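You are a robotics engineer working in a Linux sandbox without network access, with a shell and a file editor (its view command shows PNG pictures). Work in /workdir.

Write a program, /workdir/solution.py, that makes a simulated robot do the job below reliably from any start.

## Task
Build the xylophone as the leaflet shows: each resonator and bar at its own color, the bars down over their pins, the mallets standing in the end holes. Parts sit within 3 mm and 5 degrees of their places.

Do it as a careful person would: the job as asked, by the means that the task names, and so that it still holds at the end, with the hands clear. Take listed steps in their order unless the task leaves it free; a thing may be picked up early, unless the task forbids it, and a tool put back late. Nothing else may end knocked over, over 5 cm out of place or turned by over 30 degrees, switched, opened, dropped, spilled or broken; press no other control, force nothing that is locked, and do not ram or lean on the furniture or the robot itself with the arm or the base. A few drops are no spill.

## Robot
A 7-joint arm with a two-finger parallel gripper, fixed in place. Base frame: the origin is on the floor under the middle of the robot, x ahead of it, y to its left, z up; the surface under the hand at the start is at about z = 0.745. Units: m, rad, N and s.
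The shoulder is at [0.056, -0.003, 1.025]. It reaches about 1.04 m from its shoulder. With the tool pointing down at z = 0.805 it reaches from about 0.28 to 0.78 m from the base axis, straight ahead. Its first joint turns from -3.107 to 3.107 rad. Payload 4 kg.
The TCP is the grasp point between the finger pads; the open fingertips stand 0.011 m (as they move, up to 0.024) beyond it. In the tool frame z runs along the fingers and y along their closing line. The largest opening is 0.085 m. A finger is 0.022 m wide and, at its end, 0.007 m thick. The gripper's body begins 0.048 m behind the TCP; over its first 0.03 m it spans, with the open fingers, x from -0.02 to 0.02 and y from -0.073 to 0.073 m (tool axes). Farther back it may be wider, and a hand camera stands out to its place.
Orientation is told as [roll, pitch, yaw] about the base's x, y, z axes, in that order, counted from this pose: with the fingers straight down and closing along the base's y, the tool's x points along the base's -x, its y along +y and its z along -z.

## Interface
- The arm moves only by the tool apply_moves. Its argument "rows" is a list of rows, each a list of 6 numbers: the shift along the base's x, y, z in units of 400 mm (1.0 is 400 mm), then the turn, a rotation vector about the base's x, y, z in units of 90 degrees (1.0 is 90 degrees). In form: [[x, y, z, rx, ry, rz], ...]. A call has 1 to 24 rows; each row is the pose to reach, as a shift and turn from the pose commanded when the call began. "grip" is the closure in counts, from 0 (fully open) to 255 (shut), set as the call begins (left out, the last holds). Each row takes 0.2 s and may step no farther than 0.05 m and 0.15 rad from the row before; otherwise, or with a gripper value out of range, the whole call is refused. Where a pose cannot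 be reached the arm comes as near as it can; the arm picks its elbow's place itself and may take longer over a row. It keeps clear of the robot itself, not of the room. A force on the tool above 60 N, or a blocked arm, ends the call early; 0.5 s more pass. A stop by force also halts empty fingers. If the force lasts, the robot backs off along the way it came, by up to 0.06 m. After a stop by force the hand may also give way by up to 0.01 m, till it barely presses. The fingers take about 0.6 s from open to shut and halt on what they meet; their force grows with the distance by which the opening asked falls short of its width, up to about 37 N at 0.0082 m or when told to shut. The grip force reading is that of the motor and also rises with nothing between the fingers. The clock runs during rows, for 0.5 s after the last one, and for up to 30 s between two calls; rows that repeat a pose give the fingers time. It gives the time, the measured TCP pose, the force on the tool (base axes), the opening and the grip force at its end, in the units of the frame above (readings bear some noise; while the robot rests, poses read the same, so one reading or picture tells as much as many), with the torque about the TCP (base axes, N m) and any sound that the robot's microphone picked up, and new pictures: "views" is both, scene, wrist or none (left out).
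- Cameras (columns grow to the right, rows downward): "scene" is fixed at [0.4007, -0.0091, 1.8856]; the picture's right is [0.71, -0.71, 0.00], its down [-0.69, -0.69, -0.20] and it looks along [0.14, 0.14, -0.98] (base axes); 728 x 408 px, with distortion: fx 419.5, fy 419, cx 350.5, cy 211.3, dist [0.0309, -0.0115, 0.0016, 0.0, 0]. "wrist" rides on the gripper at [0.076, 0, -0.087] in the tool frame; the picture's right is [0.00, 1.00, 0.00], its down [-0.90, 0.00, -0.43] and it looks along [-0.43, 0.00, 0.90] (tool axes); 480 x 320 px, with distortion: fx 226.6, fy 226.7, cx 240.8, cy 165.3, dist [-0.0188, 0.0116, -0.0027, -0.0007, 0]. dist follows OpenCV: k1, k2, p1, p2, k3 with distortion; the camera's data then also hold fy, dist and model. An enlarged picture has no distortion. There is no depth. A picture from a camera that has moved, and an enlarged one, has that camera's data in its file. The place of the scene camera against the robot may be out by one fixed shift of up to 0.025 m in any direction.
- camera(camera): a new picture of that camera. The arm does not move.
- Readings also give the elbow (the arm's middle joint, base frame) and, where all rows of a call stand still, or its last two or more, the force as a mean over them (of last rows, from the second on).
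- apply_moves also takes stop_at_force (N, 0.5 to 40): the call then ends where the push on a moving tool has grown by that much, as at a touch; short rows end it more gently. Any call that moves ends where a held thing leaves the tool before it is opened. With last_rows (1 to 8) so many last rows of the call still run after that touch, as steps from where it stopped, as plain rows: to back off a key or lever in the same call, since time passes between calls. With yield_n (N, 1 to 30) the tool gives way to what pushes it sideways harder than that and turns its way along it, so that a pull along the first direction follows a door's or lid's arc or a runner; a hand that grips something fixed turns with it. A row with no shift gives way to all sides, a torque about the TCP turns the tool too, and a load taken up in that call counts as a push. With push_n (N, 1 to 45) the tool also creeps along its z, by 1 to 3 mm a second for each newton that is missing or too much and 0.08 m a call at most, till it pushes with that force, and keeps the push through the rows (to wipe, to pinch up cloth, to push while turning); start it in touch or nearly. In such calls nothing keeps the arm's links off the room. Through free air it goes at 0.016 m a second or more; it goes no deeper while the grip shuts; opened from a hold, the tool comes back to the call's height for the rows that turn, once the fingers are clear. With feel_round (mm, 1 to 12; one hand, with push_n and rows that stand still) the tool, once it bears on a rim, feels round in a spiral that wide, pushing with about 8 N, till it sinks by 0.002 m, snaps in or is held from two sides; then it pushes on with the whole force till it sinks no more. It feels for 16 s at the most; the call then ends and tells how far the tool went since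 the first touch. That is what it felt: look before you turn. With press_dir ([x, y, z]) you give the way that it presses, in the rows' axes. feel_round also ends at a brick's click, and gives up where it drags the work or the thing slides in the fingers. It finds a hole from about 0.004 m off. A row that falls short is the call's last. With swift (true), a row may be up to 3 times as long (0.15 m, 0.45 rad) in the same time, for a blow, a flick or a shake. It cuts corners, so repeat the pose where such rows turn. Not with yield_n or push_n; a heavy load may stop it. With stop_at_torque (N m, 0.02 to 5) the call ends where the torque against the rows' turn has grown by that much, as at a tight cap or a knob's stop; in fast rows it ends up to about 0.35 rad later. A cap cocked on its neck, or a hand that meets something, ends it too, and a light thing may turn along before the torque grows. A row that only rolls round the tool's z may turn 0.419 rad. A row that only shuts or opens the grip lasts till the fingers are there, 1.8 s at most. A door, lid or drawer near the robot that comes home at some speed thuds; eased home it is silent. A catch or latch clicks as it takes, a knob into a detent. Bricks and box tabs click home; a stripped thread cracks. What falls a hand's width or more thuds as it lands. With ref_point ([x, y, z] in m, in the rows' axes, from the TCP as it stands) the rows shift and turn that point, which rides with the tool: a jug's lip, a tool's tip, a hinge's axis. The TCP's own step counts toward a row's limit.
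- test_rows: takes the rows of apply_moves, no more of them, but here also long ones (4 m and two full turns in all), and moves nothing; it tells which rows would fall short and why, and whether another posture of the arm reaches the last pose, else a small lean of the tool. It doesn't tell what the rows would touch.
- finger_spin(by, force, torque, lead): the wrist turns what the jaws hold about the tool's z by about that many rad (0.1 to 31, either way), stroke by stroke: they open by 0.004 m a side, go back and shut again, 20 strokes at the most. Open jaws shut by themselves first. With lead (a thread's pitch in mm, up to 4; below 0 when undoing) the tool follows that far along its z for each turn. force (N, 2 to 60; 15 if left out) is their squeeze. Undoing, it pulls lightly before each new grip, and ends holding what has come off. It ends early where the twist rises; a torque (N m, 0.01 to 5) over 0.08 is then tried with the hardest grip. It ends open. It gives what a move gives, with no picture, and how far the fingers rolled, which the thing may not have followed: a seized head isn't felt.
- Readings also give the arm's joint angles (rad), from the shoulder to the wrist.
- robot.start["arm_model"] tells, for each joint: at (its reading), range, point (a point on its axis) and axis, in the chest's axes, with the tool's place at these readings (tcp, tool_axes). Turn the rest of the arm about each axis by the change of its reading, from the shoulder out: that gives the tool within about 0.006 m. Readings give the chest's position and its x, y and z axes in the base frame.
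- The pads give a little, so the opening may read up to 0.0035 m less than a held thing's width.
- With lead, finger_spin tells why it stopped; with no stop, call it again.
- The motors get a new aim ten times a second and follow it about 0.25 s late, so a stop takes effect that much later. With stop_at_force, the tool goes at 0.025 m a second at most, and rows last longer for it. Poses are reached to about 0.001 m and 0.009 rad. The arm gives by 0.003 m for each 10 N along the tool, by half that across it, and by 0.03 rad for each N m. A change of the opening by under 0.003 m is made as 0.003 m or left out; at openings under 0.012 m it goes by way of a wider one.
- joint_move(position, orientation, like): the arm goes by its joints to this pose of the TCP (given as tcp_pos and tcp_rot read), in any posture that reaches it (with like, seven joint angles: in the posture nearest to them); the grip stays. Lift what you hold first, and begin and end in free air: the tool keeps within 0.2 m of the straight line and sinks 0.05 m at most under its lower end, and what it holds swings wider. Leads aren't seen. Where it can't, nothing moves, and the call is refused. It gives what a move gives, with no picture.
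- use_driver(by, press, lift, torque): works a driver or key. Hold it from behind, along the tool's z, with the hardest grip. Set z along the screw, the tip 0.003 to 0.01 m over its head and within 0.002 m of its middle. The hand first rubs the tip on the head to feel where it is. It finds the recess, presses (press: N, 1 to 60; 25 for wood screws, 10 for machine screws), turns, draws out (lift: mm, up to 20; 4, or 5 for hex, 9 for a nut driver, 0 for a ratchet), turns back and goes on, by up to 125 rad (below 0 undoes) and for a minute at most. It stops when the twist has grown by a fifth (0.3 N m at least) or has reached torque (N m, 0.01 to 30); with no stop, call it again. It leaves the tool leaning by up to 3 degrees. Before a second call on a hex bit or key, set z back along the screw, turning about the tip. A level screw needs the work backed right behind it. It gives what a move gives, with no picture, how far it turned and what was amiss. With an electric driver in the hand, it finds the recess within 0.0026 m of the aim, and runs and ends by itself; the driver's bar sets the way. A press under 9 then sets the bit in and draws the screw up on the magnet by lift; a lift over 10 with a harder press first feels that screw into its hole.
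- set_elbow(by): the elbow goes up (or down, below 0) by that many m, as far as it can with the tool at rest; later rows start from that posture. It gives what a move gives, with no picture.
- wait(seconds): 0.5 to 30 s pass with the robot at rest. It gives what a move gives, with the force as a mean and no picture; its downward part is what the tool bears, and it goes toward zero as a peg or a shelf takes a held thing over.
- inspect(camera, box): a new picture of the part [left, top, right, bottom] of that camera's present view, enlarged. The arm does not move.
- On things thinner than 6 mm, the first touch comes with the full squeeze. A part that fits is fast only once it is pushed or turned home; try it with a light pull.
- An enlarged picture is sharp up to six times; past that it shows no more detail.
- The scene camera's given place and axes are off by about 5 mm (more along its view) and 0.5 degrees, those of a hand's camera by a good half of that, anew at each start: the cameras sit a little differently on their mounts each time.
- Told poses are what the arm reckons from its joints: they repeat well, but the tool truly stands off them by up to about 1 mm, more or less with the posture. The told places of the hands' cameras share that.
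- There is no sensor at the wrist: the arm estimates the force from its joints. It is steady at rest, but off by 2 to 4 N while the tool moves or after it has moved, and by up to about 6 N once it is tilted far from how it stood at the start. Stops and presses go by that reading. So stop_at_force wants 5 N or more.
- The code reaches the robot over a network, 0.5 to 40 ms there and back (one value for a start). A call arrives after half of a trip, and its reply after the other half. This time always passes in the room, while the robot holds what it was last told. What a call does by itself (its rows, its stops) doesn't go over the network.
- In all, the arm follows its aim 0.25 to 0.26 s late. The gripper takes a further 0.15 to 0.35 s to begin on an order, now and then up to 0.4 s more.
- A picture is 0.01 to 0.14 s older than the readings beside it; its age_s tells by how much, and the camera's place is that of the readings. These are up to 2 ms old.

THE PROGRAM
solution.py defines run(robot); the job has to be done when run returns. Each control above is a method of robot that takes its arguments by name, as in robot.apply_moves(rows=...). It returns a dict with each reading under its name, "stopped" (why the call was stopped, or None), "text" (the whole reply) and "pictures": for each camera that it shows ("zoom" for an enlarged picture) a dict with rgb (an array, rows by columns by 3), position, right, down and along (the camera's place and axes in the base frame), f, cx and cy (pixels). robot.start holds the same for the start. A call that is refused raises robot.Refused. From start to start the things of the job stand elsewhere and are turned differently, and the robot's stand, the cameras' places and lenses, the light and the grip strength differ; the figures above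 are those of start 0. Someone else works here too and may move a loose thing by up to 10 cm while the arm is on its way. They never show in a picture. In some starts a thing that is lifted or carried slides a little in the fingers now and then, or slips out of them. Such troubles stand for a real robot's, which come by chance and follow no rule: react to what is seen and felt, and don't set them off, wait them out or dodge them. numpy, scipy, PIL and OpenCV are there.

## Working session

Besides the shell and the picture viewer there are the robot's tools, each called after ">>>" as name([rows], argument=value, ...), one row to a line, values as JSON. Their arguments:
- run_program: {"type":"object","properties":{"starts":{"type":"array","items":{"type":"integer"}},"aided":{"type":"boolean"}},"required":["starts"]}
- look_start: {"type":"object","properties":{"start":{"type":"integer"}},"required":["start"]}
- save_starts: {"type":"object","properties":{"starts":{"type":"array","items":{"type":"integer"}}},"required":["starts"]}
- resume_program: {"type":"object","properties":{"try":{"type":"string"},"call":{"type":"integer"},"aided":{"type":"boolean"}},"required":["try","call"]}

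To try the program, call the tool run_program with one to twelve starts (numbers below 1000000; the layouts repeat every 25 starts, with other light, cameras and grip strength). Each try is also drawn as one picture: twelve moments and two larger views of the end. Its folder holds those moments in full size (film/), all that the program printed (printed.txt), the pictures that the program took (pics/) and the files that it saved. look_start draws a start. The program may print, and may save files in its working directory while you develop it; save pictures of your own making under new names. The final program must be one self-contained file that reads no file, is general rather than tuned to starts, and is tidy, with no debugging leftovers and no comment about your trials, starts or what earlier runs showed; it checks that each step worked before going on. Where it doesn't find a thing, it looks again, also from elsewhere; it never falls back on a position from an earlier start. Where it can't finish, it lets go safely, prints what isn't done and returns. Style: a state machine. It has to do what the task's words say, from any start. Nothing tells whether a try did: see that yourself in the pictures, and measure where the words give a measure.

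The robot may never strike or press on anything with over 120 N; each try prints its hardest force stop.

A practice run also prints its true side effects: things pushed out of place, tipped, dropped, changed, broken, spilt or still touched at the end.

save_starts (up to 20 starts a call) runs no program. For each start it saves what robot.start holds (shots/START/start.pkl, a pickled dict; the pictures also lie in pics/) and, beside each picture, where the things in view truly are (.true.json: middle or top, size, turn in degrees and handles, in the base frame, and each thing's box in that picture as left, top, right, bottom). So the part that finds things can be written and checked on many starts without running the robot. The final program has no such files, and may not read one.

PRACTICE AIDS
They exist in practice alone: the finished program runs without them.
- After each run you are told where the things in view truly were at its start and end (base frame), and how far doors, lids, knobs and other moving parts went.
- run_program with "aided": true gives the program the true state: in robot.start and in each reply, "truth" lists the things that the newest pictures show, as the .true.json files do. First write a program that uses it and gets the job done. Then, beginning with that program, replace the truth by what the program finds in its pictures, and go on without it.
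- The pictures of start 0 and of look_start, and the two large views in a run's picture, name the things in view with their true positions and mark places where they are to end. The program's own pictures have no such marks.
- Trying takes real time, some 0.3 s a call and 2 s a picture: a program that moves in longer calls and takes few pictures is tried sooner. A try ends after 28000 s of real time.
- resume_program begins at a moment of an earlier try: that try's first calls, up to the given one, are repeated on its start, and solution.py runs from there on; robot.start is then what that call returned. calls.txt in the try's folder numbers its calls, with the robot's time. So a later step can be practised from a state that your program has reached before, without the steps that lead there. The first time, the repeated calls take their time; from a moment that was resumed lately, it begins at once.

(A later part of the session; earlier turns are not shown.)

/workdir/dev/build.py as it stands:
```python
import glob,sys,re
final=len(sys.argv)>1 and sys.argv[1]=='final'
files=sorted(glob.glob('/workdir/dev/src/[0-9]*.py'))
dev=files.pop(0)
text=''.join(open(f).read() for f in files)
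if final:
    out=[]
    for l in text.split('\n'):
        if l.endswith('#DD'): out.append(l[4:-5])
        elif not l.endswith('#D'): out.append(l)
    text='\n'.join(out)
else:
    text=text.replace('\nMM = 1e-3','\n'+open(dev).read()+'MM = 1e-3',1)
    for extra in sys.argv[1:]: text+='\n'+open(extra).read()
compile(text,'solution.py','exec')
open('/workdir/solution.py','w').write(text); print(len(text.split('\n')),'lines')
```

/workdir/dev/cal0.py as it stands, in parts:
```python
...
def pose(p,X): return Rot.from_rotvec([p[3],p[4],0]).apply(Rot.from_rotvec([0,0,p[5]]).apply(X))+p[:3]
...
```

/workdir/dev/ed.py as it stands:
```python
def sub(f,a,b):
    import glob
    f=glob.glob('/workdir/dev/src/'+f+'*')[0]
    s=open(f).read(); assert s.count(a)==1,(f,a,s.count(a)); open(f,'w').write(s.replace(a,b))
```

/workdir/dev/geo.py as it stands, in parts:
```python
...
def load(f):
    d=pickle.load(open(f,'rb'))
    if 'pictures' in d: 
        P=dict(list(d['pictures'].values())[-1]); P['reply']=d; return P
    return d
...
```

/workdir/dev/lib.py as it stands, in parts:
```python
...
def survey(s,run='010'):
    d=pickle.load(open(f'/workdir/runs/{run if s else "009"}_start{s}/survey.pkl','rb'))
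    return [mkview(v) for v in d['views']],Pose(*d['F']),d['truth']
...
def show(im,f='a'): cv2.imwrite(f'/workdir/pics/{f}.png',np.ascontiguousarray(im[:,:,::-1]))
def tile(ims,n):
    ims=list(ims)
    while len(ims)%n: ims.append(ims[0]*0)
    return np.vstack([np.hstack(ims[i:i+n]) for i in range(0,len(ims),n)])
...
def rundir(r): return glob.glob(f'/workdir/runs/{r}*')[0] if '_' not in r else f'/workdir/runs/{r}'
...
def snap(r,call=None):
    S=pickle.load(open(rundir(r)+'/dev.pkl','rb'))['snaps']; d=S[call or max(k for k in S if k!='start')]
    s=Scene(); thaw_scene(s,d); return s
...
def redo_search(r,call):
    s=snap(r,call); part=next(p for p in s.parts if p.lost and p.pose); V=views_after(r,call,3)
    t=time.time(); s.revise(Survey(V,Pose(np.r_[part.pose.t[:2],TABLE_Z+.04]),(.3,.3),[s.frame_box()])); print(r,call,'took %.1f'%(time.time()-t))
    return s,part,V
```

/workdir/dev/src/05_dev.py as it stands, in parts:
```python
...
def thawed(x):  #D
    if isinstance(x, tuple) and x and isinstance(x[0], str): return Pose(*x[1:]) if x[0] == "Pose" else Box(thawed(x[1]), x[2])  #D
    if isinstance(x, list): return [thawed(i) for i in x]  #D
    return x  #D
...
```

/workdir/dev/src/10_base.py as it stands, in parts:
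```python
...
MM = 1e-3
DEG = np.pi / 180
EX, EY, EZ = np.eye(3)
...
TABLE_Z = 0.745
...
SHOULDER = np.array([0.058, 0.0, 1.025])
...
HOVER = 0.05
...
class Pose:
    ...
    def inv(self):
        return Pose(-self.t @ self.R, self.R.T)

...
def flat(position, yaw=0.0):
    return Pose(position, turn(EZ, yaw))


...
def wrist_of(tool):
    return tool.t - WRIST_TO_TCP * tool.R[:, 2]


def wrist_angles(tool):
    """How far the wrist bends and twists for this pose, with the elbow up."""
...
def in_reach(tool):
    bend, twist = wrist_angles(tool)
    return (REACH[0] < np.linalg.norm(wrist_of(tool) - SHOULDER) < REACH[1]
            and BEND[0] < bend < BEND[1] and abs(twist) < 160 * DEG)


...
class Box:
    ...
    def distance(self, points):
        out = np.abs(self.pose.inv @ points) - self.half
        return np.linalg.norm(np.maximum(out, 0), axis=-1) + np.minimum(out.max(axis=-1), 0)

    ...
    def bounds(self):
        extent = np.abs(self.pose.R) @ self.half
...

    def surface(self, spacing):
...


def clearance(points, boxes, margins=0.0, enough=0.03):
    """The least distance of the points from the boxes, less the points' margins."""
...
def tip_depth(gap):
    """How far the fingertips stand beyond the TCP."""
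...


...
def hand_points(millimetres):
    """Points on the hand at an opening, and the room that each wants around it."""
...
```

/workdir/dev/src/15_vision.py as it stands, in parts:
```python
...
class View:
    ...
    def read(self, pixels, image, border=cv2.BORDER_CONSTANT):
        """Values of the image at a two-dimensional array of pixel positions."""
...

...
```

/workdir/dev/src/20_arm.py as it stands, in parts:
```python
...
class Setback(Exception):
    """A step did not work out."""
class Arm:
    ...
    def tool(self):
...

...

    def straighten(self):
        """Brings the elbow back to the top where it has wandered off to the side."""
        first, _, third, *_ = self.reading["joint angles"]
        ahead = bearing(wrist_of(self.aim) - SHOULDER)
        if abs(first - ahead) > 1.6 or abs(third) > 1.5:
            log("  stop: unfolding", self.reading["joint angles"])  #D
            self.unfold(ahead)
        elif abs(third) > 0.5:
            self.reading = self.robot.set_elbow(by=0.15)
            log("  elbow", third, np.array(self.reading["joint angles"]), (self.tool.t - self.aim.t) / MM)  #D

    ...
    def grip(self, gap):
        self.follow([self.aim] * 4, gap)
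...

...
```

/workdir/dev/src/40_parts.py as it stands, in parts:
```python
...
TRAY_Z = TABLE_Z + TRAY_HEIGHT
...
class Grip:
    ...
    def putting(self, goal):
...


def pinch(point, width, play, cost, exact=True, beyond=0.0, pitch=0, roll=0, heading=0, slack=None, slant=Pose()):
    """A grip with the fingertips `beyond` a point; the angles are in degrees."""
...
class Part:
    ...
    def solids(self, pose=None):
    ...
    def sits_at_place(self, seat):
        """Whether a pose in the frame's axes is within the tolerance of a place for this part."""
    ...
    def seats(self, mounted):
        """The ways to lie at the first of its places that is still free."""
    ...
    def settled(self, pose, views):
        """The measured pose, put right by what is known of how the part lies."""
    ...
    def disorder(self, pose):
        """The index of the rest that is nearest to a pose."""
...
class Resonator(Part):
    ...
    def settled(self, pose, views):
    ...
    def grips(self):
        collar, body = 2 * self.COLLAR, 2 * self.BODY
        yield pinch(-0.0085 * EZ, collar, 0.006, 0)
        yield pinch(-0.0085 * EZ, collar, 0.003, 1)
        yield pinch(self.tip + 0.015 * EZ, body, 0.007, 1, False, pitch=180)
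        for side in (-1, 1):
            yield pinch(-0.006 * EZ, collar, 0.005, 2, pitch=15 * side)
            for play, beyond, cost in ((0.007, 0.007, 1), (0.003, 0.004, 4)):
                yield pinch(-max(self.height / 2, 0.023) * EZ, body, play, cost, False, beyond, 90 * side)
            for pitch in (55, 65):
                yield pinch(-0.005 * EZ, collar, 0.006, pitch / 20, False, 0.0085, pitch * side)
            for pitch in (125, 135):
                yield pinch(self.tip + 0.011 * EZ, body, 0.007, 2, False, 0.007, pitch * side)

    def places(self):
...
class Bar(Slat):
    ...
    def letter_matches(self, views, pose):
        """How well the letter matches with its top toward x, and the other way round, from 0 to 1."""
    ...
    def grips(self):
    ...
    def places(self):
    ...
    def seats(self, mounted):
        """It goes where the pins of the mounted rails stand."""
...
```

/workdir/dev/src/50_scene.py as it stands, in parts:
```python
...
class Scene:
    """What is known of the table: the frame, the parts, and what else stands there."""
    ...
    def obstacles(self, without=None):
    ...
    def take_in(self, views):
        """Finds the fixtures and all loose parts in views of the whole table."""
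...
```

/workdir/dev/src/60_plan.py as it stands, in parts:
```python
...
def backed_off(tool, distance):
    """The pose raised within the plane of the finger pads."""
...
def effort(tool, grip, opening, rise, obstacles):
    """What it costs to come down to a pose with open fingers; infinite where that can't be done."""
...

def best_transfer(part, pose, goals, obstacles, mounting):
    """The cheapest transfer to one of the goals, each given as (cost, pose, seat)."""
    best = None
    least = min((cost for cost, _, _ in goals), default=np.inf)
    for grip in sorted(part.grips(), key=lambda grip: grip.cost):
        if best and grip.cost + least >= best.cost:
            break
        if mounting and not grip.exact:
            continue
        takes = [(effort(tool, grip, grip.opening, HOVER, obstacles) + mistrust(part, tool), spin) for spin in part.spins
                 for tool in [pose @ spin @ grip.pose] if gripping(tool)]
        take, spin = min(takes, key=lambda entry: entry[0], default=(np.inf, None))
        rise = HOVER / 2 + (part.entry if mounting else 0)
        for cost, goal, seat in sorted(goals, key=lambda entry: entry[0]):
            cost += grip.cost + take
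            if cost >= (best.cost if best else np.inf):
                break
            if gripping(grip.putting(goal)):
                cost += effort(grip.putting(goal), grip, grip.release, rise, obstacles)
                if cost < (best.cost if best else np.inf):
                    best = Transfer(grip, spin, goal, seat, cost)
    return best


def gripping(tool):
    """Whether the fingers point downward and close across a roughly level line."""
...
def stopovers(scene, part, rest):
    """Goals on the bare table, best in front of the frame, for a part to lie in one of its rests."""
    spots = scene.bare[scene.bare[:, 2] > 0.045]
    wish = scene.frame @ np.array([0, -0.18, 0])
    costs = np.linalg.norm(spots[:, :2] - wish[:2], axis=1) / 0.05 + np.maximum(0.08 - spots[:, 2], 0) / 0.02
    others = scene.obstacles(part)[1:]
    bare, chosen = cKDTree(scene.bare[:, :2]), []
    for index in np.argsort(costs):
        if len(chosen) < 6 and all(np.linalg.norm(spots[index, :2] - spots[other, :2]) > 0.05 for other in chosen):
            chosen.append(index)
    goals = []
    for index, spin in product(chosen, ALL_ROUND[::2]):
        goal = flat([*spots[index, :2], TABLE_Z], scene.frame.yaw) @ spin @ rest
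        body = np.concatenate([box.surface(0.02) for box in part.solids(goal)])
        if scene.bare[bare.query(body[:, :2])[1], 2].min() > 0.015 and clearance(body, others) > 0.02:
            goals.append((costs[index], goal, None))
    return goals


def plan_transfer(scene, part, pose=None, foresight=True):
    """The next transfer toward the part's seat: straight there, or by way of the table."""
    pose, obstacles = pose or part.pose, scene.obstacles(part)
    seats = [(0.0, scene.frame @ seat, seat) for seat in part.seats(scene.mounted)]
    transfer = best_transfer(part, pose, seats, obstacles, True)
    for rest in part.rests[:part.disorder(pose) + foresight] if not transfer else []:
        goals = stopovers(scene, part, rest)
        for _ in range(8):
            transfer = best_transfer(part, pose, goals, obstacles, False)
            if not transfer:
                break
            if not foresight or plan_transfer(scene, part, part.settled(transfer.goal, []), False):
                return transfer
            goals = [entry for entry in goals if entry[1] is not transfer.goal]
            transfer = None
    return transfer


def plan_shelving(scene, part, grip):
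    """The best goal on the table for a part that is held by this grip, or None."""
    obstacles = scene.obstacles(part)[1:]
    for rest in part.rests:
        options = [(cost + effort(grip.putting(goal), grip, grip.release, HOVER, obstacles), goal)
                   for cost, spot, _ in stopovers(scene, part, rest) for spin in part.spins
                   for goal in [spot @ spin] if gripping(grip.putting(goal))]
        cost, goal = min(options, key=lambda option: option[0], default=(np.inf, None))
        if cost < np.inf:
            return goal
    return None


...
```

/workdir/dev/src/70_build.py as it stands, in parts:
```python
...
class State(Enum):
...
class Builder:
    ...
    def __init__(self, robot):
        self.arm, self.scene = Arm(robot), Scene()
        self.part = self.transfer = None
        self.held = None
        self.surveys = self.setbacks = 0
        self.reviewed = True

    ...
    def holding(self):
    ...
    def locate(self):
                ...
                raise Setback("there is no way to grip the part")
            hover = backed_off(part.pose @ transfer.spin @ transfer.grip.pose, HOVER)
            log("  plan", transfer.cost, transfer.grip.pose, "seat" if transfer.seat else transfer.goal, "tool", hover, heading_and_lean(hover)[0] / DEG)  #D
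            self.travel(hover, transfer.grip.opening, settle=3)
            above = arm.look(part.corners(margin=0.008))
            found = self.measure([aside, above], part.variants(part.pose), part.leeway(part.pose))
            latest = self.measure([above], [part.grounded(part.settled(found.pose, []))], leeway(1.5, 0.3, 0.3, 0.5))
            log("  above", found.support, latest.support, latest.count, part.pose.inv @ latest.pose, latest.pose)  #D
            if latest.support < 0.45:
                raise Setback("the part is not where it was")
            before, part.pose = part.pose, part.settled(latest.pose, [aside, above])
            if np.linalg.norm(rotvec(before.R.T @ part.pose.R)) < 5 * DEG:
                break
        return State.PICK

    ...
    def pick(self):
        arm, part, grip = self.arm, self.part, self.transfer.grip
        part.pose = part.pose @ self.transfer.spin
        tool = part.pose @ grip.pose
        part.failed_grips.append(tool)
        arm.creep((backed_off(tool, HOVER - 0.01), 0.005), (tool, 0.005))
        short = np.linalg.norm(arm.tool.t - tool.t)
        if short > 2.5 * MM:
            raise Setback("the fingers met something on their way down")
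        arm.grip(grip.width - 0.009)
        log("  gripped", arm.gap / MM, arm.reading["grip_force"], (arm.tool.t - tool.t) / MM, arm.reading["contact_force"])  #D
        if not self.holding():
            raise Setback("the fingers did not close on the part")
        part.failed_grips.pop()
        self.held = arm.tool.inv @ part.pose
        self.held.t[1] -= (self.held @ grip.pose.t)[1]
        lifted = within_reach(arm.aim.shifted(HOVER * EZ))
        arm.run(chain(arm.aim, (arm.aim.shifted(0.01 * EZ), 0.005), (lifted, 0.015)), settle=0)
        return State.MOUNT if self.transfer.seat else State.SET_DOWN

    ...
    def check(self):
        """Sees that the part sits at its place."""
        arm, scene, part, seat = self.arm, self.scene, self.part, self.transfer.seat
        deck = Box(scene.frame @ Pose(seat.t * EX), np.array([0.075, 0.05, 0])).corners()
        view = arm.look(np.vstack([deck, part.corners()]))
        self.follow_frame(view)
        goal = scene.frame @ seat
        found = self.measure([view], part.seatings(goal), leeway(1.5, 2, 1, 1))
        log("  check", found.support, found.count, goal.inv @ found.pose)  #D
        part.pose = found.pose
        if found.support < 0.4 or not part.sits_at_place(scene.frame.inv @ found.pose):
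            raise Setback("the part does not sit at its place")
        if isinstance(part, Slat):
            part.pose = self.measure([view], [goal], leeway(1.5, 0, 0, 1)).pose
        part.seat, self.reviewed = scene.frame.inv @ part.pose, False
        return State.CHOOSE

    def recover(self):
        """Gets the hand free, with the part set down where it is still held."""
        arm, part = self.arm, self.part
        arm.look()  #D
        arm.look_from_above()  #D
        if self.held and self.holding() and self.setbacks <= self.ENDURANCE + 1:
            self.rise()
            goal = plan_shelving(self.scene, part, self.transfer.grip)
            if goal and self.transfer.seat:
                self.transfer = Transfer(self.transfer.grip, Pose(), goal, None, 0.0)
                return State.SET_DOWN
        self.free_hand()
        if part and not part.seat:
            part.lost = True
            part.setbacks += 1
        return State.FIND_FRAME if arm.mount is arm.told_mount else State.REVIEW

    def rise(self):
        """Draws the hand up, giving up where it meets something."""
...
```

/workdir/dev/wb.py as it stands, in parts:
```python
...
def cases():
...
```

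View /workdir/pics/a.png

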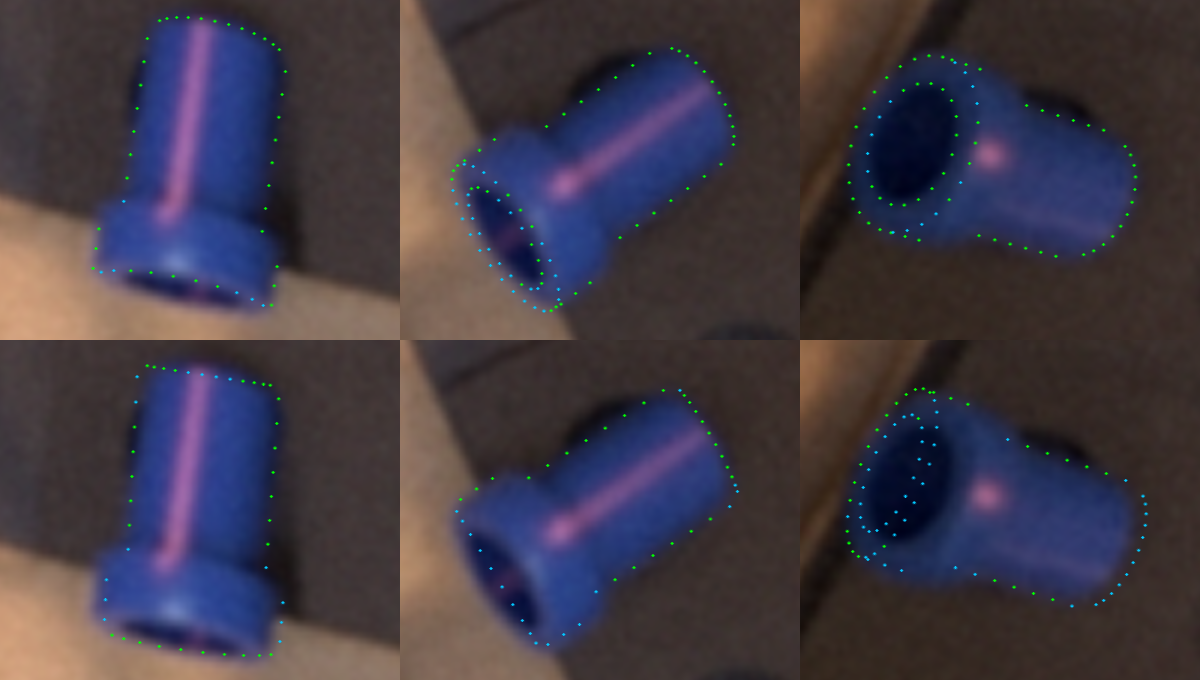

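```bash
cd /workdir/dev && cat >> lib.py <<'EOF'
def why(s,part,n=8):
    obst=s.obstacles(part); names=['table','frame']+['tray']*len(s.trays)+['fix']*len(s.fixtures)+[p.name for p in s.parts if p.pose and p is not part for b in p.solids()]
    out=[]
    for i,g in enumerate(part.grips()):
        for sp in part.spins:
            t=part.pose@sp@g.pose
            if not gripping(t): continue
            pts,m=hand_points(round(g.opening/MM)); pts=pts+(tip_depth(g.width)-tip_depth(g.opening))*EZ
            c=[min(clearance(backed_off(t,h)@pts,[b],m) for h in (0,.025,.05)) for b in obst]; j=int(np.argmin(c))
            out.append((round(c[j]/MM,1),names[j],'reach',in_reach(t),in_reach(backed_off(t,HOVER)),'grip',i,'cost %.1f'%g.cost,'lean %.0f'%(180-t.tilt/DEG),'tw %.0f'%(wrist_angles(t)[1]/DEG)))
    for o in sorted(out,key=lambda o:-o[0]+100*(not(o[3] and o[4])))[:n]: print('  ',*o)
EOF
Q=1 python3 - <<'EOF'
from lib import *
s,part,V=redo_search('032_start117',412); why(s,part,5)
s,part,V=redo_search('032_start113',276); why(s,part,8)
print([(p.name,p.pose.t.round(3)) for p in s.parts[-2:]])
EOF
```

```text
032_start117 412 took 1.5
   -0.4 fix reach True True grip 69 cost 4.7 lean 20 tw -27
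   -0.4 fix reach True True grip 111 cost 4.7 lean 20 tw -27
   -0.6 frame reach True True grip 33 cost 8.3 lean 0 tw 104
   -0.6 frame reach True True grip 47 cost 8.3 lean 0 tw 104
   -1.0 table reach True True grip 71 cost 6.0 lean 25 tw 10
032_start113 276 took 5.3
   17.7 tray reach True True grip 7 cost 3.2 lean 14 tw 130
   17.7 tray reach True True grip 14 cost 3.2 lean 14 tw -50
   17.2 tray reach True True grip 13 cost 2.8 lean 16 tw -74
   14.6 mallet reach True True grip 13 cost 2.8 lean 10 tw -72
   11.6 tray reach True True grip 14 cost 3.2 lean 27 tw -7
   11.5 tray reach True True grip 5 cost 4.0 lean 29 tw 151
   11.5 tray reach True True grip 12 cost 4.0 lean 29 tw -29
   9.0 pink resonator reach True True grip 6 cost 2.8 lean 10 tw 108
[('mallet', array([ 0.62, -0.38,  0.94])), ('mallet', array([ 0.63, -0.32,  0.93]))]
```

```bash
cd /workdir/dev && python3 - <<'EOF'
from ed import sub
sub('40','product((-90, 90, -70, 70, -110, 110), (0, 180))','product((90, 80, 100, 70, 110), (0, 180))')
EOF
Q=1 python3 - <<'EOF'
from lib import *
s,part,V=redo_search('032_start117',412); t=plan_transfer(s,part); print(t and t.cost)
s,part,V=redo_search('032_start113',276)
print((s.bare[:,2]>.045).sum(),[len(stopovers(s,part,r)) for r in part.rests])
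for rest in part.rests[:2]:
    G=stopovers(s,part,rest); t=best_transfer(part,part.pose,G,s.obstacles(part),False); print(t and (t.cost,t.goal.t))
    if t:
        p=part.settled(t.goal,[]); seats=[(0.0,s.frame@x,x) for x in part.seats(s.mounted)]
        print(best_transfer(part,p,seats,s.obstacles(part),True))
print([(p.name,(s.frame.inv@p.pose).t.round(4)) for p in s.parts[4:8]])
g=next(part.grips())
for g in list(part.grips())[:2]:
  for sp in part.spins[::3]:
    t=g.putting(s.frame@part.places()[0]@sp); pts,m=hand_points(round(g.release/MM)); print(round(clearance(t@pts,s.obstacles(part),m)*1e3,1),end=' ')
  print()
EOF
```

```text
032_start117 412 took 1.5
None
032_start113 276 took 5.1
1797 [72, 72, 72]
None
(np.float64(3.3138116824195225), array([0.4 , 0.02, 0.76]))
None
[('teal resonator', array([0.02, 0.  , 0.01])), ('blue resonator', array([ 0.24,  0.06, -0.04])), ('purple resonator', array([0.1 , 0.  , 0.01])), ('pink resonator', array([0.14, 0.  , 0.01]))]
3.6 -0.9 -4.7 -2.1 3.6 -0.9 -4.7 -2.1 
2.9 -0.9 -3.6 -0.9 2.9 -0.9 -3.6 -0.9 
```

```bash
cd /workdir/dev && Q=1 python3 - <<'EOF'
from lib import *
for c in (181,276):
    s,part,V=redo_search('032_start113',c); t=plan_transfer(s,part)
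    print(c,t and (t.goal.t,t.goal.tilt/DEG,t.grip.pose.tilt/DEG))
    G=stopovers(s,part,part.rests[0]); obst=s.obstacles(part)
    print({tuple(g.t[:2].round(2)) for _,g,_ in G})
    for i,g in enumerate(part.grips()):
        take=min([effort(t,g,g.opening,HOVER,obst) for sp in part.spins for t in [part.pose@sp@g.pose] if gripping(t)],default=-1)
        put=[effort(g.putting(goal),g,g.release,HOVER/2,obst) for _,goal,_ in G if gripping(g.putting(goal))]
        print('  ',i,round(180-g.pose.tilt/DEG),'take %.1f'%take,'put %.1f'%min(put,default=-1),sum(np.isfinite(put)),len(put))
EOF
```

```text
032_start113 181 took 5.1
181 (array([0.42, 0.09, 0.79]), np.float64(1.2074182697257333e-06), np.float64(125.00000000000001))
{(np.float64(0.42), np.float64(-0.01)), (np.float64(0.38), np.float64(0.06)), (np.float64(0.42), np.float64(0.09)), (np.float64(0.38), np.float64(0.01)), (np.float64(0.38), np.float64(-0.04)), (np.float64(0.43), np.float64(0.04))}
   0 0 take inf put 0.0 64 72
   1 0 take inf put 0.0 64 72
   2 180 take -1.0 put -1.0 0 0
   3 15 take inf put 0.7 39 72
   4 90 take 2.5 put -1.0 0 0
   5 90 take 1.9 put -1.0 0 0
   6 55 take 1.1 put 2.6 2 72
   7 65 take 1.7 put inf 0 72
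   8 125 take inf put -1.0 0 0
   9 135 take inf put -1.0 0 0
   10 15 take inf put 0.0 52 72
   11 90 take 0.8 put -1.0 0 0
   12 90 take 0.2 put -1.0 0 0
   13 55 take 0.5 put inf 0 72
   14 65 take 0.3 put inf 0 72
   15 125 take inf put -1.0 0 0
   16 135 take inf put -1.0 0 0
032_start113 276 took 5.1
276 None
{(np.float64(0.4), np.float64(0.11)), (np.float64(0.4), np.float64(0.06)), (np.float64(0.43), np.float64(0.01)), (np.float64(0.38), np.float64(0.01)), (np.float64(0.38), np.float64(-0.04)), (np.float64(0.38), np.float64(-0.09))}
   0 0 take inf put 0.0 64 72
   1 0 take inf put 0.0 64 72
   2 180 take -1.0 put -1.0 0 0
   3 15 take inf put 0.8 41 72
   4 90 take 2.3 put -1.0 0 0
   5 90 take 1.9 put -1.0 0 0
   6 55 take 1.1 put inf 0 72
   7 65 take 1.7 put inf 0 72
   8 125 take inf put -1.0 0 0
   9 135 take inf put -1.0 0 0
   10 15 take inf put 0.0 53 72
   11 90 take 0.1 put -1.0 0 0
   12 90 take 0.1 put -1.0 0 0
   13 55 take 0.5 put inf 0 72
   14 65 take 0.0 put inf 0 72
   15 125 take inf put -1.0 0 0
   16 135 take inf put -1.0 0 0
```

```bash
cd /workdir/dev && cat > cover.py <<'EOF'
from lib import *
kind=sys.argv[1]; rng=np.random.default_rng(1); ok=tot=0; T=0; fails=[]
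for r in ['032_start132','032_start131','032_start120','032_start117','032_start118','028_start101','028_start108','031_start112']:
    S=pickle.load(open(rundir(r)+'/dev.pkl','rb'))['snaps']
    ks=[k for k in S if k!='start' and S[k]['state']=='LOCATE' and kind in Scene().parts[S[k]['part']].name]
    for k in rng.choice(ks,int(sys.argv[2])):
        s=snap(r,k); part=s.parts[S[k]['part']]; obst=s.obstacles(part)
        for _ in range(200):
            a=rng.uniform(); xy=(part.pose.t*(1-a)+a*(s.frame@part.places()[0]).t)[:2]+rng.normal(0,.05,2)
            z=TRAY_Z if any(b.distance(np.r_[xy,.75])<0 for b in s.trays) else TABLE_Z
            p=flat([*xy,z],rng.uniform(0,6.28))@part.rests[1 if kind=='reson' else 0]
            body=np.concatenate([b.surface(.01) for b in part.solids(p)])
            if clearance(body+3e-3*EZ,obst[1:])>.002 and s.bare[cKDTree(s.bare[:,:2]).query(xy)[1],2]+(z>.75)>0: break
        else: continue
        part.pose=part.settled(p,[]); t0=time.time(); t=plan_transfer(s,part); T=max(T,time.time()-t0); tot+=1; ok+=t is not None
        if t is None:
            take=any(effort(t,g,g.opening,HOVER,obst)<np.inf for g in part.grips() for sp in part.spins for t in [part.pose@sp@g.pose] if gripping(t))
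            fails.append((r[-3:],part.name[:4],(s.frame.inv@p).t[:2].round(2).tolist(),round(clearance(body,[o for o in obst[1:] if o.bounds[1][2]>.76])*1e3),take))
print(kind,ok,'of',tot,'slowest %.1f'%T); print(*fails,sep='\n')
EOF
Q=1 python3 cover.py reson 6 & Q=1 python3 cover.py mallet 4; wait
```

```text
reson 36 of 48 slowest 1.9
('132', 'purp', [0.2, -0.12], 3, False)
('132', 'oran', [-0.01, -0.12], 30, False)
('131', 'gree', [-0.04, -0.08], 3, False)
('131', 'blue', [0.21, -0.09], 8, False)
('120', 'blue', [0.2, -0.06], 7, True)
('120', 'blue', [0.07, -0.15], 29, True)
('117', 'pink', [0.26, -0.07], 30, True)
('117', 'yell', [0.09, 0.15], 30, True)
('117', 'gree', [0.07, -0.13], 30, False)
('117', 'red ', [0.08, -0.1], 7, False)
('108', 'red ', [0.2, -0.14], 3, False)
('108', 'red ', [0.21, -0.06], 3, False)Traceback (most recent call last):
  File "/workdir/dev/cover.py", line 6, in <module>
    for k in rng.choice(ks,int(sys.argv[2])):
             ~~~~~~~~~~^^^^^^^^^^^^^^^^^^^^^
  File "numpy/random/_generator.pyx", line 869, in numpy.random._generator.Generator.choice
ValueError: a cannot be empty unless no samples are taken
```

```bash
cd /workdir/dev && python3 - <<'EOF'
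from ed import sub
sub('40','''            for pitch in (55, 65):
                yield pinch(-0.005 * EZ, collar, 0.006, pitch / 20, False, 0.0085, pitch * side)
''','''            for pitch, cost in ((55, 2.5), (45, 3), (65, 3)):
                yield pinch(-0.005 * EZ, collar, 0.006, cost, False, 0.0085, pitch * side)
            for beyond, cost in ((0.006, 4), (0.001, 5)):
                yield pinch(self.tip / 2, self.height, min(0.005, (0.084 - self.height) / 2), cost, False,
                            beyond, 90, 0, 90 * side)
''')
sub('60','''        if len(chosen) < 6 and all(np.linalg.norm(spots[index, :2] - spots[other, :2]) > 0.05 for other in chosen):''',
'''        if len(chosen) < 16 and all(np.linalg.norm(spots[index, :2] - spots[other, :2]) > 0.07 for other in chosen):''')
s=open('cover.py').read()
s=s.replace("    for k in rng.choice(ks,int(sys.argv[2])):","    for k in rng.choice(ks,int(sys.argv[2])) if ks else []:")
open('cover.py','w').write(s)
EOF
(Q=1 python3 cover.py reson 6; Q=1 python3 cover.py rail 2) > /tmp/a.txt & (Q=1 python3 cover.py mallet 4; Q=1 python3 cover.py bar 5) > /tmp/b.txt; wait; cat /tmp/a.txt /tmp/b.txt
```

```text
reson 39 of 48 slowest 2.4
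('132', 'purp', [0.2, -0.12], 3, True)
('132', 'oran', [-0.01, -0.12], 30, True)
('131', 'gree', [-0.04, -0.08], 3, True)
('131', 'blue', [0.21, -0.09], 8, True)
('117', 'yell', [0.09, 0.15], 30, True)
('117', 'gree', [0.07, -0.13], 30, True)
('117', 'red ', [0.08, -0.1], 7, False)
('108', 'red ', [0.2, -0.14], 3, False)
('108', 'red ', [0.21, -0.06], 3, False)
rail 16 of 16 slowest 0.2

mallet 2 of 28 slowest 1.7
('131', 'mall', [0.2, 0.15], 24, True)
('131', 'mall', [0.36, 0.15], 30, True)
('131', 'mall', [0.43, -0.02], 13, True)
('131', 'mall', [0.22, 0.1], 14, True)
('120', 'mall', [0.15, -0.1], 4, True)
('120', 'mall', [0.03, 0.09], 16, False)
('120', 'mall', [0.19, 0.12], 4, False)
('120', 'mall', [-0.05, 0.14], 26, False)
('117', 'mall', [0.21, 0.25], 17, True)
('117', 'mall', [0.03, 0.1], 16, True)
('117', 'mall', [-0.1, 0.12], 21, True)
('117', 'mall', [-0.23, 0.15], 14, True)
('118', 'mall', [0.45, 0.09], 30, True)
('118', 'mall', [0.31, 0.16], 30, True)
('101', 'mall', [-0.2, 0.13], 2, False)
('101', 'mall', [0.22, 0.09], 19, True)
('101', 'mall', [0.14, 0.13], 30, True)
('101', 'mall', [0.26, -0.06], 30, True)
('108', 'mall', [0.23, 0.18], 30, True)
('108', 'mall', [0.31, -0.06], 23, True)
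('108', 'mall', [0.35, 0.1], 30, True)
('108', 'mall', [-0.18, 0.11], 30, True)
('112', 'mall', [-0.04, 0.09], 14, False)
('112', 'mall', [0.22, 0.02], 2, True)
('112', 'mall', [0.2, 0.18], 5, True)
('112', 'mall', [0.31, 0.14], 26, False)
bar 31 of 40 slowest 2.6
('132', 'purp', [-0.24, -0.02], 22, False)
('120', 'blue', [-0.11, 0.12], 21, False)
('118', 'oran', [-0.09, 0.11], 19, False)
('101', 'oran', [-0.18, 0.12], 1, False)
('108', 'pink', [0.09, 0.13], 30, False)
('112', 'yell', [-0.05, 0.11], 6, False)
('112', 'gree', [-0.21, -0.03], 3, False)
('112', 'teal', [0.06, 0.09], 5, False)
('112', 'teal', [0.09, 0.16], 18, False)
```

```bash
cd /workdir/dev && Q=1 python3 - <<'EOF'
from lib import *
for r in ['032_start131','032_start118']:
  S=pickle.load(open(rundir(r)+'/dev.pkl','rb'))['snaps']
  for k in [k for k in S if k!='start' and S[k]['state']=='LOCATE' and S[k]['part']>=18][:2]:
    s=snap(r,k); part=s.parts[S[k]['part']]; obst=s.obstacles(part)
    G=stopovers(s,part,part.rests[0]); G.sort(key=lambda g:g[0])
    ok=[plan_transfer(s,part,part.settled(g,[]),False) is not None for _,g,_ in G]
    print(r,k,len(G),sum(ok),''.join('01'[o] for o in ok))
    g=list(part.grips())[5]
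    print('  take',sum(any(effort(t,g,g.opening,HOVER,obst)<np.inf for sp in part.spins for t in [part.settled(goal,[])@sp@g.pose] if gripping(t)) for _,goal,_ in G))
    for g in list(part.grips())[4:6]:
      P=[g.putting(s.frame@x) for x in part.seats(s.mounted)]
      print('  put',[(round(np.linalg.norm(wrist_of(backed_off(t,.061))-SHOULDER),2),round(wrist_angles(backed_off(t,.061))[0]/DEG),round(wrist_angles(t)[1]/DEG),int(effort(t,g,g.release,.061,obst)<np.inf)) for t in P[::2]])
EOF
```

```text
032_start131 396 63 14 100111100110100011100111000000000000000000000000000000000000000
  take 14
  put [(np.float64(0.62), 77, -82, 1), (np.float64(0.7), 106, -68, 1), (np.float64(0.78), 134, -57, 0), (np.float64(0.82), 142, -28, 0), (np.float64(0.84), 144, 6, 0), (np.float64(0.81), 140, 39, 0), (np.float64(0.75), 130, 63, 0), (np.float64(0.67), 94, 72, 1), (np.float64(0.58), 67, 89, 1), (np.float64(0.52), 42, 118, 1), (np.float64(0.5), 32, -162, 0), (np.float64(0.54), 51, -105, 1)]
  put [(np.float64(0.78), 134, -108, 0), (np.float64(0.66), 99, -119, 1), (np.float64(0.53), 67, -123, 1), (np.float64(0.41), 35, -137, 1), (np.float64(0.38), 14, 167, 0), (np.float64(0.45), 47, 130, 1), (np.float64(0.58), 78, 122, 1), (np.float64(0.71), 112, 117, 1), (np.float64(0.81), 140, 115, 0), (np.float64(0.88), 154, 144, 0), (np.float64(0.89), 159, -171, 0), (np.float64(0.86), 150, -132, 0)]
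032_start131 412 63 15 100111100110100011100111000000000000000000000000000000000000001
  take 15
  put [(np.float64(0.68), 105, -60, 1), (np.float64(0.75), 137, -47, 0), (np.float64(0.79), 144, -21, 0), (np.float64(0.79), 145, 13, 0), (np.float64(0.76), 139, 45, 0), (np.float64(0.7), 112, 56, 1), (np.float64(0.62), 85, 71, 1), (np.float64(0.53), 60, 89, 1), (np.float64(0.47), 37, 124, 1), (np.float64(0.47), 33, -141, 1), (np.float64(0.52), 54, -95, 1), (np.float64(0.6), 79, -75, 1)]
  put [(np.float64(0.6), 90, -125, 1), (np.float64(0.47), 61, -130, 1), (np.float64(0.36), 30, -148, 1), (np.float64(0.35), 22, 158, 1), (np.float64(0.44), 54, 132, 1), (np.float64(0.57), 83, 126, 1), (np.float64(0.69), 115, 124, 0), (np.float64(0.79), 144, 120, 0), (np.float64(0.84), 157, 152, 0), (np.float64(0.85), 159, -162, 0), (np.float64(0.81), 148, -126, 0), (np.float64(0.72), 124, -122, 0)]
032_start118 360 72 13 100101101010010100100000000010000010000010000000000000000000000000100000
  take 13
  put [(np.float64(0.58), 88, -61, 1), (np.float64(0.66), 108, -45, 1), (np.float64(0.71), 127, -27, 0), (np.float64(0.73), 140, -3, 0), (np.float64(0.72), 131, 23, 0), (np.float64(0.67), 112, 42, 1), (np.float64(0.6), 92, 58, 1), (np.float64(0.52), 70, 73, 1), (np.float64(0.44), 47, 96, 1), (np.float64(0.41), 29, 167, 0), (np.float64(0.43), 42, -103, 1), (np.float64(0.5), 66, -77, 1)]
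  put [(np.float64(0.6), 101, -133, 1), (np.float64(0.47), 76, -134, 1), (np.float64(0.35), 49, -143, 1), (np.float64(0.28), 15, -175, 0), (np.float64(0.33), 43, 146, 1), (np.float64(0.45), 71, 135, 1), (np.float64(0.58), 96, 133, 1), (np.float64(0.68), 123, 136, 0), (np.float64(0.76), 153, 135, 0), (np.float64(0.78), 161, 175, 0), (np.float64(0.76), 156, -141, 0), (np.float64(0.7), 128, -136, 0)]
032_start118 376 72 13 100101101010010100100000000010000010000010000000000000000000000000100000
  take 13
  put [(np.float64(0.77), 134, -58, 0), (np.float64(0.82), 142, -28, 0), (np.float64(0.83), 145, 5, 0), (np.float64(0.8), 140, 38, 0), (np.float64(0.75), 130, 60, 0), (np.float64(0.67), 94, 71, 1), (np.float64(0.58), 67, 88, 1), (np.float64(0.51), 43, 116, 1), (np.float64(0.49), 32, -164, 0), (np.float64(0.53), 50, -105, 1), (np.float64(0.61), 75, -82, 1), (np.float64(0.69), 103, -67, 1)]
  put [(np.float64(0.52), 68, -124, 1), (np.float64(0.41), 36, -138, 1), (np.float64(0.37), 14, 169, 0), (np.float64(0.44), 46, 131, 1), (np.float64(0.57), 77, 123, 1), (np.float64(0.7), 110, 119, 1), (np.float64(0.8), 140, 115, 0), (np.float64(0.87), 154, 143, 0), (np.float64(0.88), 159, -172, 0), (np.float64(0.85), 150, -132, 0), (np.float64(0.77), 135, -109, 0), (np.float64(0.66), 99, -120, 1)]
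```

```bash
cd /workdir/dev && python3 - <<'EOF'
from ed import sub
sub('60','''def best_transfer(part, pose, goals, obstacles, mounting):
    """The cheapest transfer to one of the goals, each given as (cost, pose, seat)."""''','''def best_transfer(part, pose, goals, obstacles, mounting, useful=lambda goal: True):
    """The cheapest transfer to a useful one of the goals, each given as (cost, pose, seat)."""''')
sub('60','''                if cost < (best.cost if best else np.inf):
                    best = Transfer''','''                if cost < (best.cost if best else np.inf) and useful(goal):
                    best = Transfer''')
s=open('src/60_plan.py').read()
a=s.index("    pose, obstacles = pose or part.pose, scene.obstacles(part)"); b=s.index("def plan_shelving")
s=s[:a]+'''    @lru_cache(None)
    def leads_on(goal):
        return not foresight or plan_transfer(scene, part, part.settled(goal, []), False) is not None

    pose, obstacles = pose or part.pose, scene.obstacles(part)
    seats = [(0.0, scene.frame @ seat, seat) for seat in part.seats(scene.mounted)]
    transfer = best_transfer(part, pose, seats, obstacles, True)
    for rest in part.rests[:part.disorder(pose) + foresight]:
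        transfer = transfer or best_transfer(part, pose, stopovers(scene, part, rest), obstacles, False, leads_on)
    return transfer


'''+s[b:]
open('src/60_plan.py','w').write(s)
sub('70','''        part.pose = found.pose
        if found.support < 0.4 or not part.sits_at_place(scene.frame.inv @ found.pose):''','''        part.pose = part.settled(found.pose, [view])
        if found.support < 0.4 or not part.sits_at_place(scene.frame.inv @ part.pose):''')
sub('70','''        """Gets the hand free, with the part set down where it is still held."""''','''        """Tries again to mount what is still held, or sets it down; else gets the hand free.

        A part that the grip can't lay down gets more tries.
        """''')
sub('70','''        if self.held and self.holding() and self.setbacks <= self.ENDURANCE + 1:
            self.rise()
            goal = plan_shelving(self.scene, part, self.transfer.grip)
            if goal and self.transfer.seat:
                self.transfer''','''        if self.held and self.holding() and self.transfer.seat:
            self.rise()
            arm.straighten(unfolding=False)
            goal = plan_shelving(self.scene, part, self.transfer.grip)
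            self.retries += 1
            if self.retries < (2 if goal else 5):
                return State.MOUNT
            if goal:
                self.transfer''')
sub('70','''        self.surveys = self.setbacks = 0''','''        self.surveys = self.setbacks = self.retries = 0''')
sub('70','''        self.held = arm.tool.inv @ part.pose
''','''        self.held, self.retries = arm.tool.inv @ part.pose, 0
''')
sub('20','''    def straighten(self):''','''    def straighten(self, unfolding=True):''')
sub('20','''        if abs(first - ahead) > 1.6 or abs(third) > 1.5:''','''        if unfolding and (abs(first - ahead) > 1.6 or abs(third) > 1.5):''')
sub('70','''            if latest.support < 0.45:
                raise Setback("the part is not where it was")
''','''            if latest.support < 0.45:
                raise Setback("the part is not where it was")
            if isinstance(part, Bar) and max(part.letter_matches([aside, above], latest.pose)) < 0.5:
                raise Setback("the bar's letter does not show")
''')
EOF
(Q=1 python3 cover.py reson 6) > /tmp/a.txt & (Q=1 python3 cover.py mallet 4) > /tmp/b.txt; wait; cat /tmp/a.txt /tmp/b.txt
```

```text
reson 39 of 48 slowest 2.4
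('132', 'purp', [0.2, -0.12], 3, True)
('132', 'oran', [-0.01, -0.12], 30, True)
('131', 'gree', [-0.04, -0.08], 3, True)
('131', 'blue', [0.21, -0.09], 8, True)
('117', 'yell', [0.09, 0.15], 30, True)
('117', 'gree', [0.07, -0.13], 30, True)
('117', 'red ', [0.08, -0.1], 7, False)
('108', 'red ', [0.2, -0.14], 3, False)
('108', 'red ', [0.21, -0.06], 3, False)
mallet 2 of 28 slowest 1.6
('131', 'mall', [0.2, 0.15], 24, True)
('131', 'mall', [0.36, 0.15], 30, True)
('131', 'mall', [0.43, -0.02], 13, True)
('131', 'mall', [0.22, 0.1], 14, True)
('120', 'mall', [0.15, -0.1], 4, True)
('120', 'mall', [0.03, 0.09], 16, False)
('120', 'mall', [0.19, 0.12], 4, False)
('120', 'mall', [-0.05, 0.14], 26, False)
('117', 'mall', [0.21, 0.25], 17, True)
('117', 'mall', [0.03, 0.1], 16, True)
('117', 'mall', [-0.1, 0.12], 21, True)
('117', 'mall', [-0.23, 0.15], 14, True)
('118', 'mall', [0.45, 0.09], 30, True)
('118', 'mall', [0.31, 0.16], 30, True)
('101', 'mall', [-0.2, 0.13], 2, False)
('101', 'mall', [0.22, 0.09], 19, True)
('101', 'mall', [0.14, 0.13], 30, True)
('101', 'mall', [0.26, -0.06], 30, True)
('108', 'mall', [0.23, 0.18], 30, True)
('108', 'mall', [0.31, -0.06], 23, True)
('108', 'mall', [0.35, 0.1], 30, True)
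('108', 'mall', [-0.18, 0.11], 30, True)
('112', 'mall', [-0.04, 0.09], 14, False)
('112', 'mall', [0.22, 0.02], 2, True)
('112', 'mall', [0.2, 0.18], 5, True)
('112', 'mall', [0.31, 0.14], 26, False)
```

```bash
cd /workdir/dev && python3 - <<'EOF'
from ed import sub
sub('40','product((90, 80, 100, 70, 110), (0, 180))','product((-90, -80, -100, -70, -110), (0, 180))')
sub('40','beyond, 90, 0, 90 * side)','beyond, -90, 0, 90 * side)')
EOF
(Q=1 python3 cover.py reson 6) > /tmp/a.txt & (Q=1 python3 cover.py mallet 4) > /tmp/b.txt; wait; cat /tmp/a.txt /tmp/b.txt
```

```text
reson 45 of 48 slowest 2.6
('117', 'red ', [0.08, -0.1], 7, False)
('108', 'red ', [0.2, -0.14], 3, False)
('108', 'red ', [0.21, -0.06], 3, False)
mallet 21 of 28 slowest 1.6
('120', 'mall', [0.03, 0.09], 16, False)
('120', 'mall', [0.19, 0.12], 4, False)
('120', 'mall', [-0.05, 0.14], 26, False)
('118', 'mall', [0.45, 0.09], 30, True)
('101', 'mall', [-0.2, 0.13], 2, False)
('112', 'mall', [-0.04, 0.09], 14, False)
('112', 'mall', [0.31, 0.14], 26, False)
```

```bash
cd /workdir/dev && cat > sv.py <<'EOF'
from wb import *
import itertools
lo,hi=map(int,sys.argv[1:3])
for name,V,ref in itertools.islice(cases(),lo,hi):
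    s=Scene(); s.frame=ref.frame; t=time.time(); s.take_in(V); bad=[]
    for p in s.parts:
        Q=[q for q in ref.parts if q.name==p.name and q.pose]
        d=min([np.linalg.norm(p.pose.t-q.pose.t) for q in Q],default=9) if p.pose else -1
        if d<0 or d>.003: bad.append((p.name,round(d*1e3,1)))
    print(name,'%.0fs'%(time.time()-t),bad,len(s.trays),len(s.fixtures),(s.bare[:,2]>.045).sum(),flush=True)
EOF
Q=1 python3 sv.py 0 9 > /tmp/a.txt & Q=1 python3 sv.py 9 18 > /tmp/b.txt; wait; cat /tmp/a.txt /tmp/b.txt; python3 build.py
```

```text
100 26s [] 2 3 2619
102 26s [] 2 3 2528
103 27s [] 2 3 2409
106 26s [('yellow resonator', 9000.0), ('purple resonator', 9000.0)] 2 3 2454
107 25s [('purple resonator', 9000.0), ('pink resonator', 9000.0)] 2 3 2498
112 25s [] 2 3 2122
101 25s [] 2 3 2676
104 27s [] 2 3 2039
108 47s [('red resonator', np.float64(7.5)), ('orange resonator', np.float64(12.3)), ('yellow resonator', np.float64(8.3)), ('green resonator', np.float64(6.1)), ('teal resonator', np.float64(6.8)), ('blue resonator', np.float64(6.9)), ('purple resonator', np.float64(7.3)), ('pink resonator', np.float64(5.5)), ('pin rail', -1000.0), ('pin rail', -1000.0), ('mallet', -1000.0), ('mallet', -1000.0)] 2 1 916
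0 26s [] 2 3 1800
2 24s [] 2 3 1459
3 25s [] 2 3 1684
7 24s [] 2 3 1742
12 24s [] 2 3 1390
13 44s [('orange resonator', 9000.0), ('pin rail', np.float64(3.9)), ('mallet', -1000.0), ('mallet', -1000.0)] 2 1 1651
17 24s [] 2 3 1630
18 25s [] 2 3 1910
20 25s [] 2 3 1489
2097 lines
```

```bash
cd /workdir/dev && python3 - <<'EOF' | grep -E "mall|rail|orange|tray"
from lib import *
V,F,T=survey(13); s=Scene(); s.frame=F; s.take_in(V)
print('tray',[t.pose.t for t in s.trays]); print('mall',[thawed(q).t for q in pickle.load(open('scene13.pkl','rb'))[-2:]])
print('mall',[(t['name'],t.get('top') or t.get('middle')) for t in T if 'mall' in t['name']] if isinstance(T,list) else T.keys())
show(tile([v.rgb for v in V],3))
EOF
```

```text
  search orange bar 0.76 245 0.76 <613.0 298.2 763.0 y-91.5 t4.6>
  search pin rail 0.73 320 0.73 <495.1 -473.7 769.3 y-4.9 t3.6>
  search pin rail 0.70 345 0.70 <499.0 -427.8 768.5 y-5.0 t1.3>
  search mallet 0.21 143 0.21 <299.4 -176.2 934.2 y-105.6 t1.6>
  search mallet 0.21 143 0.21 <299.4 -176.2 934.2 y-105.6 t1.6>
  search orange resonator 0.64 206 0.62 <431.8 -306.3 826.9 y-105.6 t0.9>
tray [array([0.51, 0.3 , 0.74]), array([ 0.5 , -0.39,  0.74])]Traceback (most recent call last):
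  File "<stdin>", line 3, in <module>
AttributeError: 'NoneType' object has no attribute 't'
```

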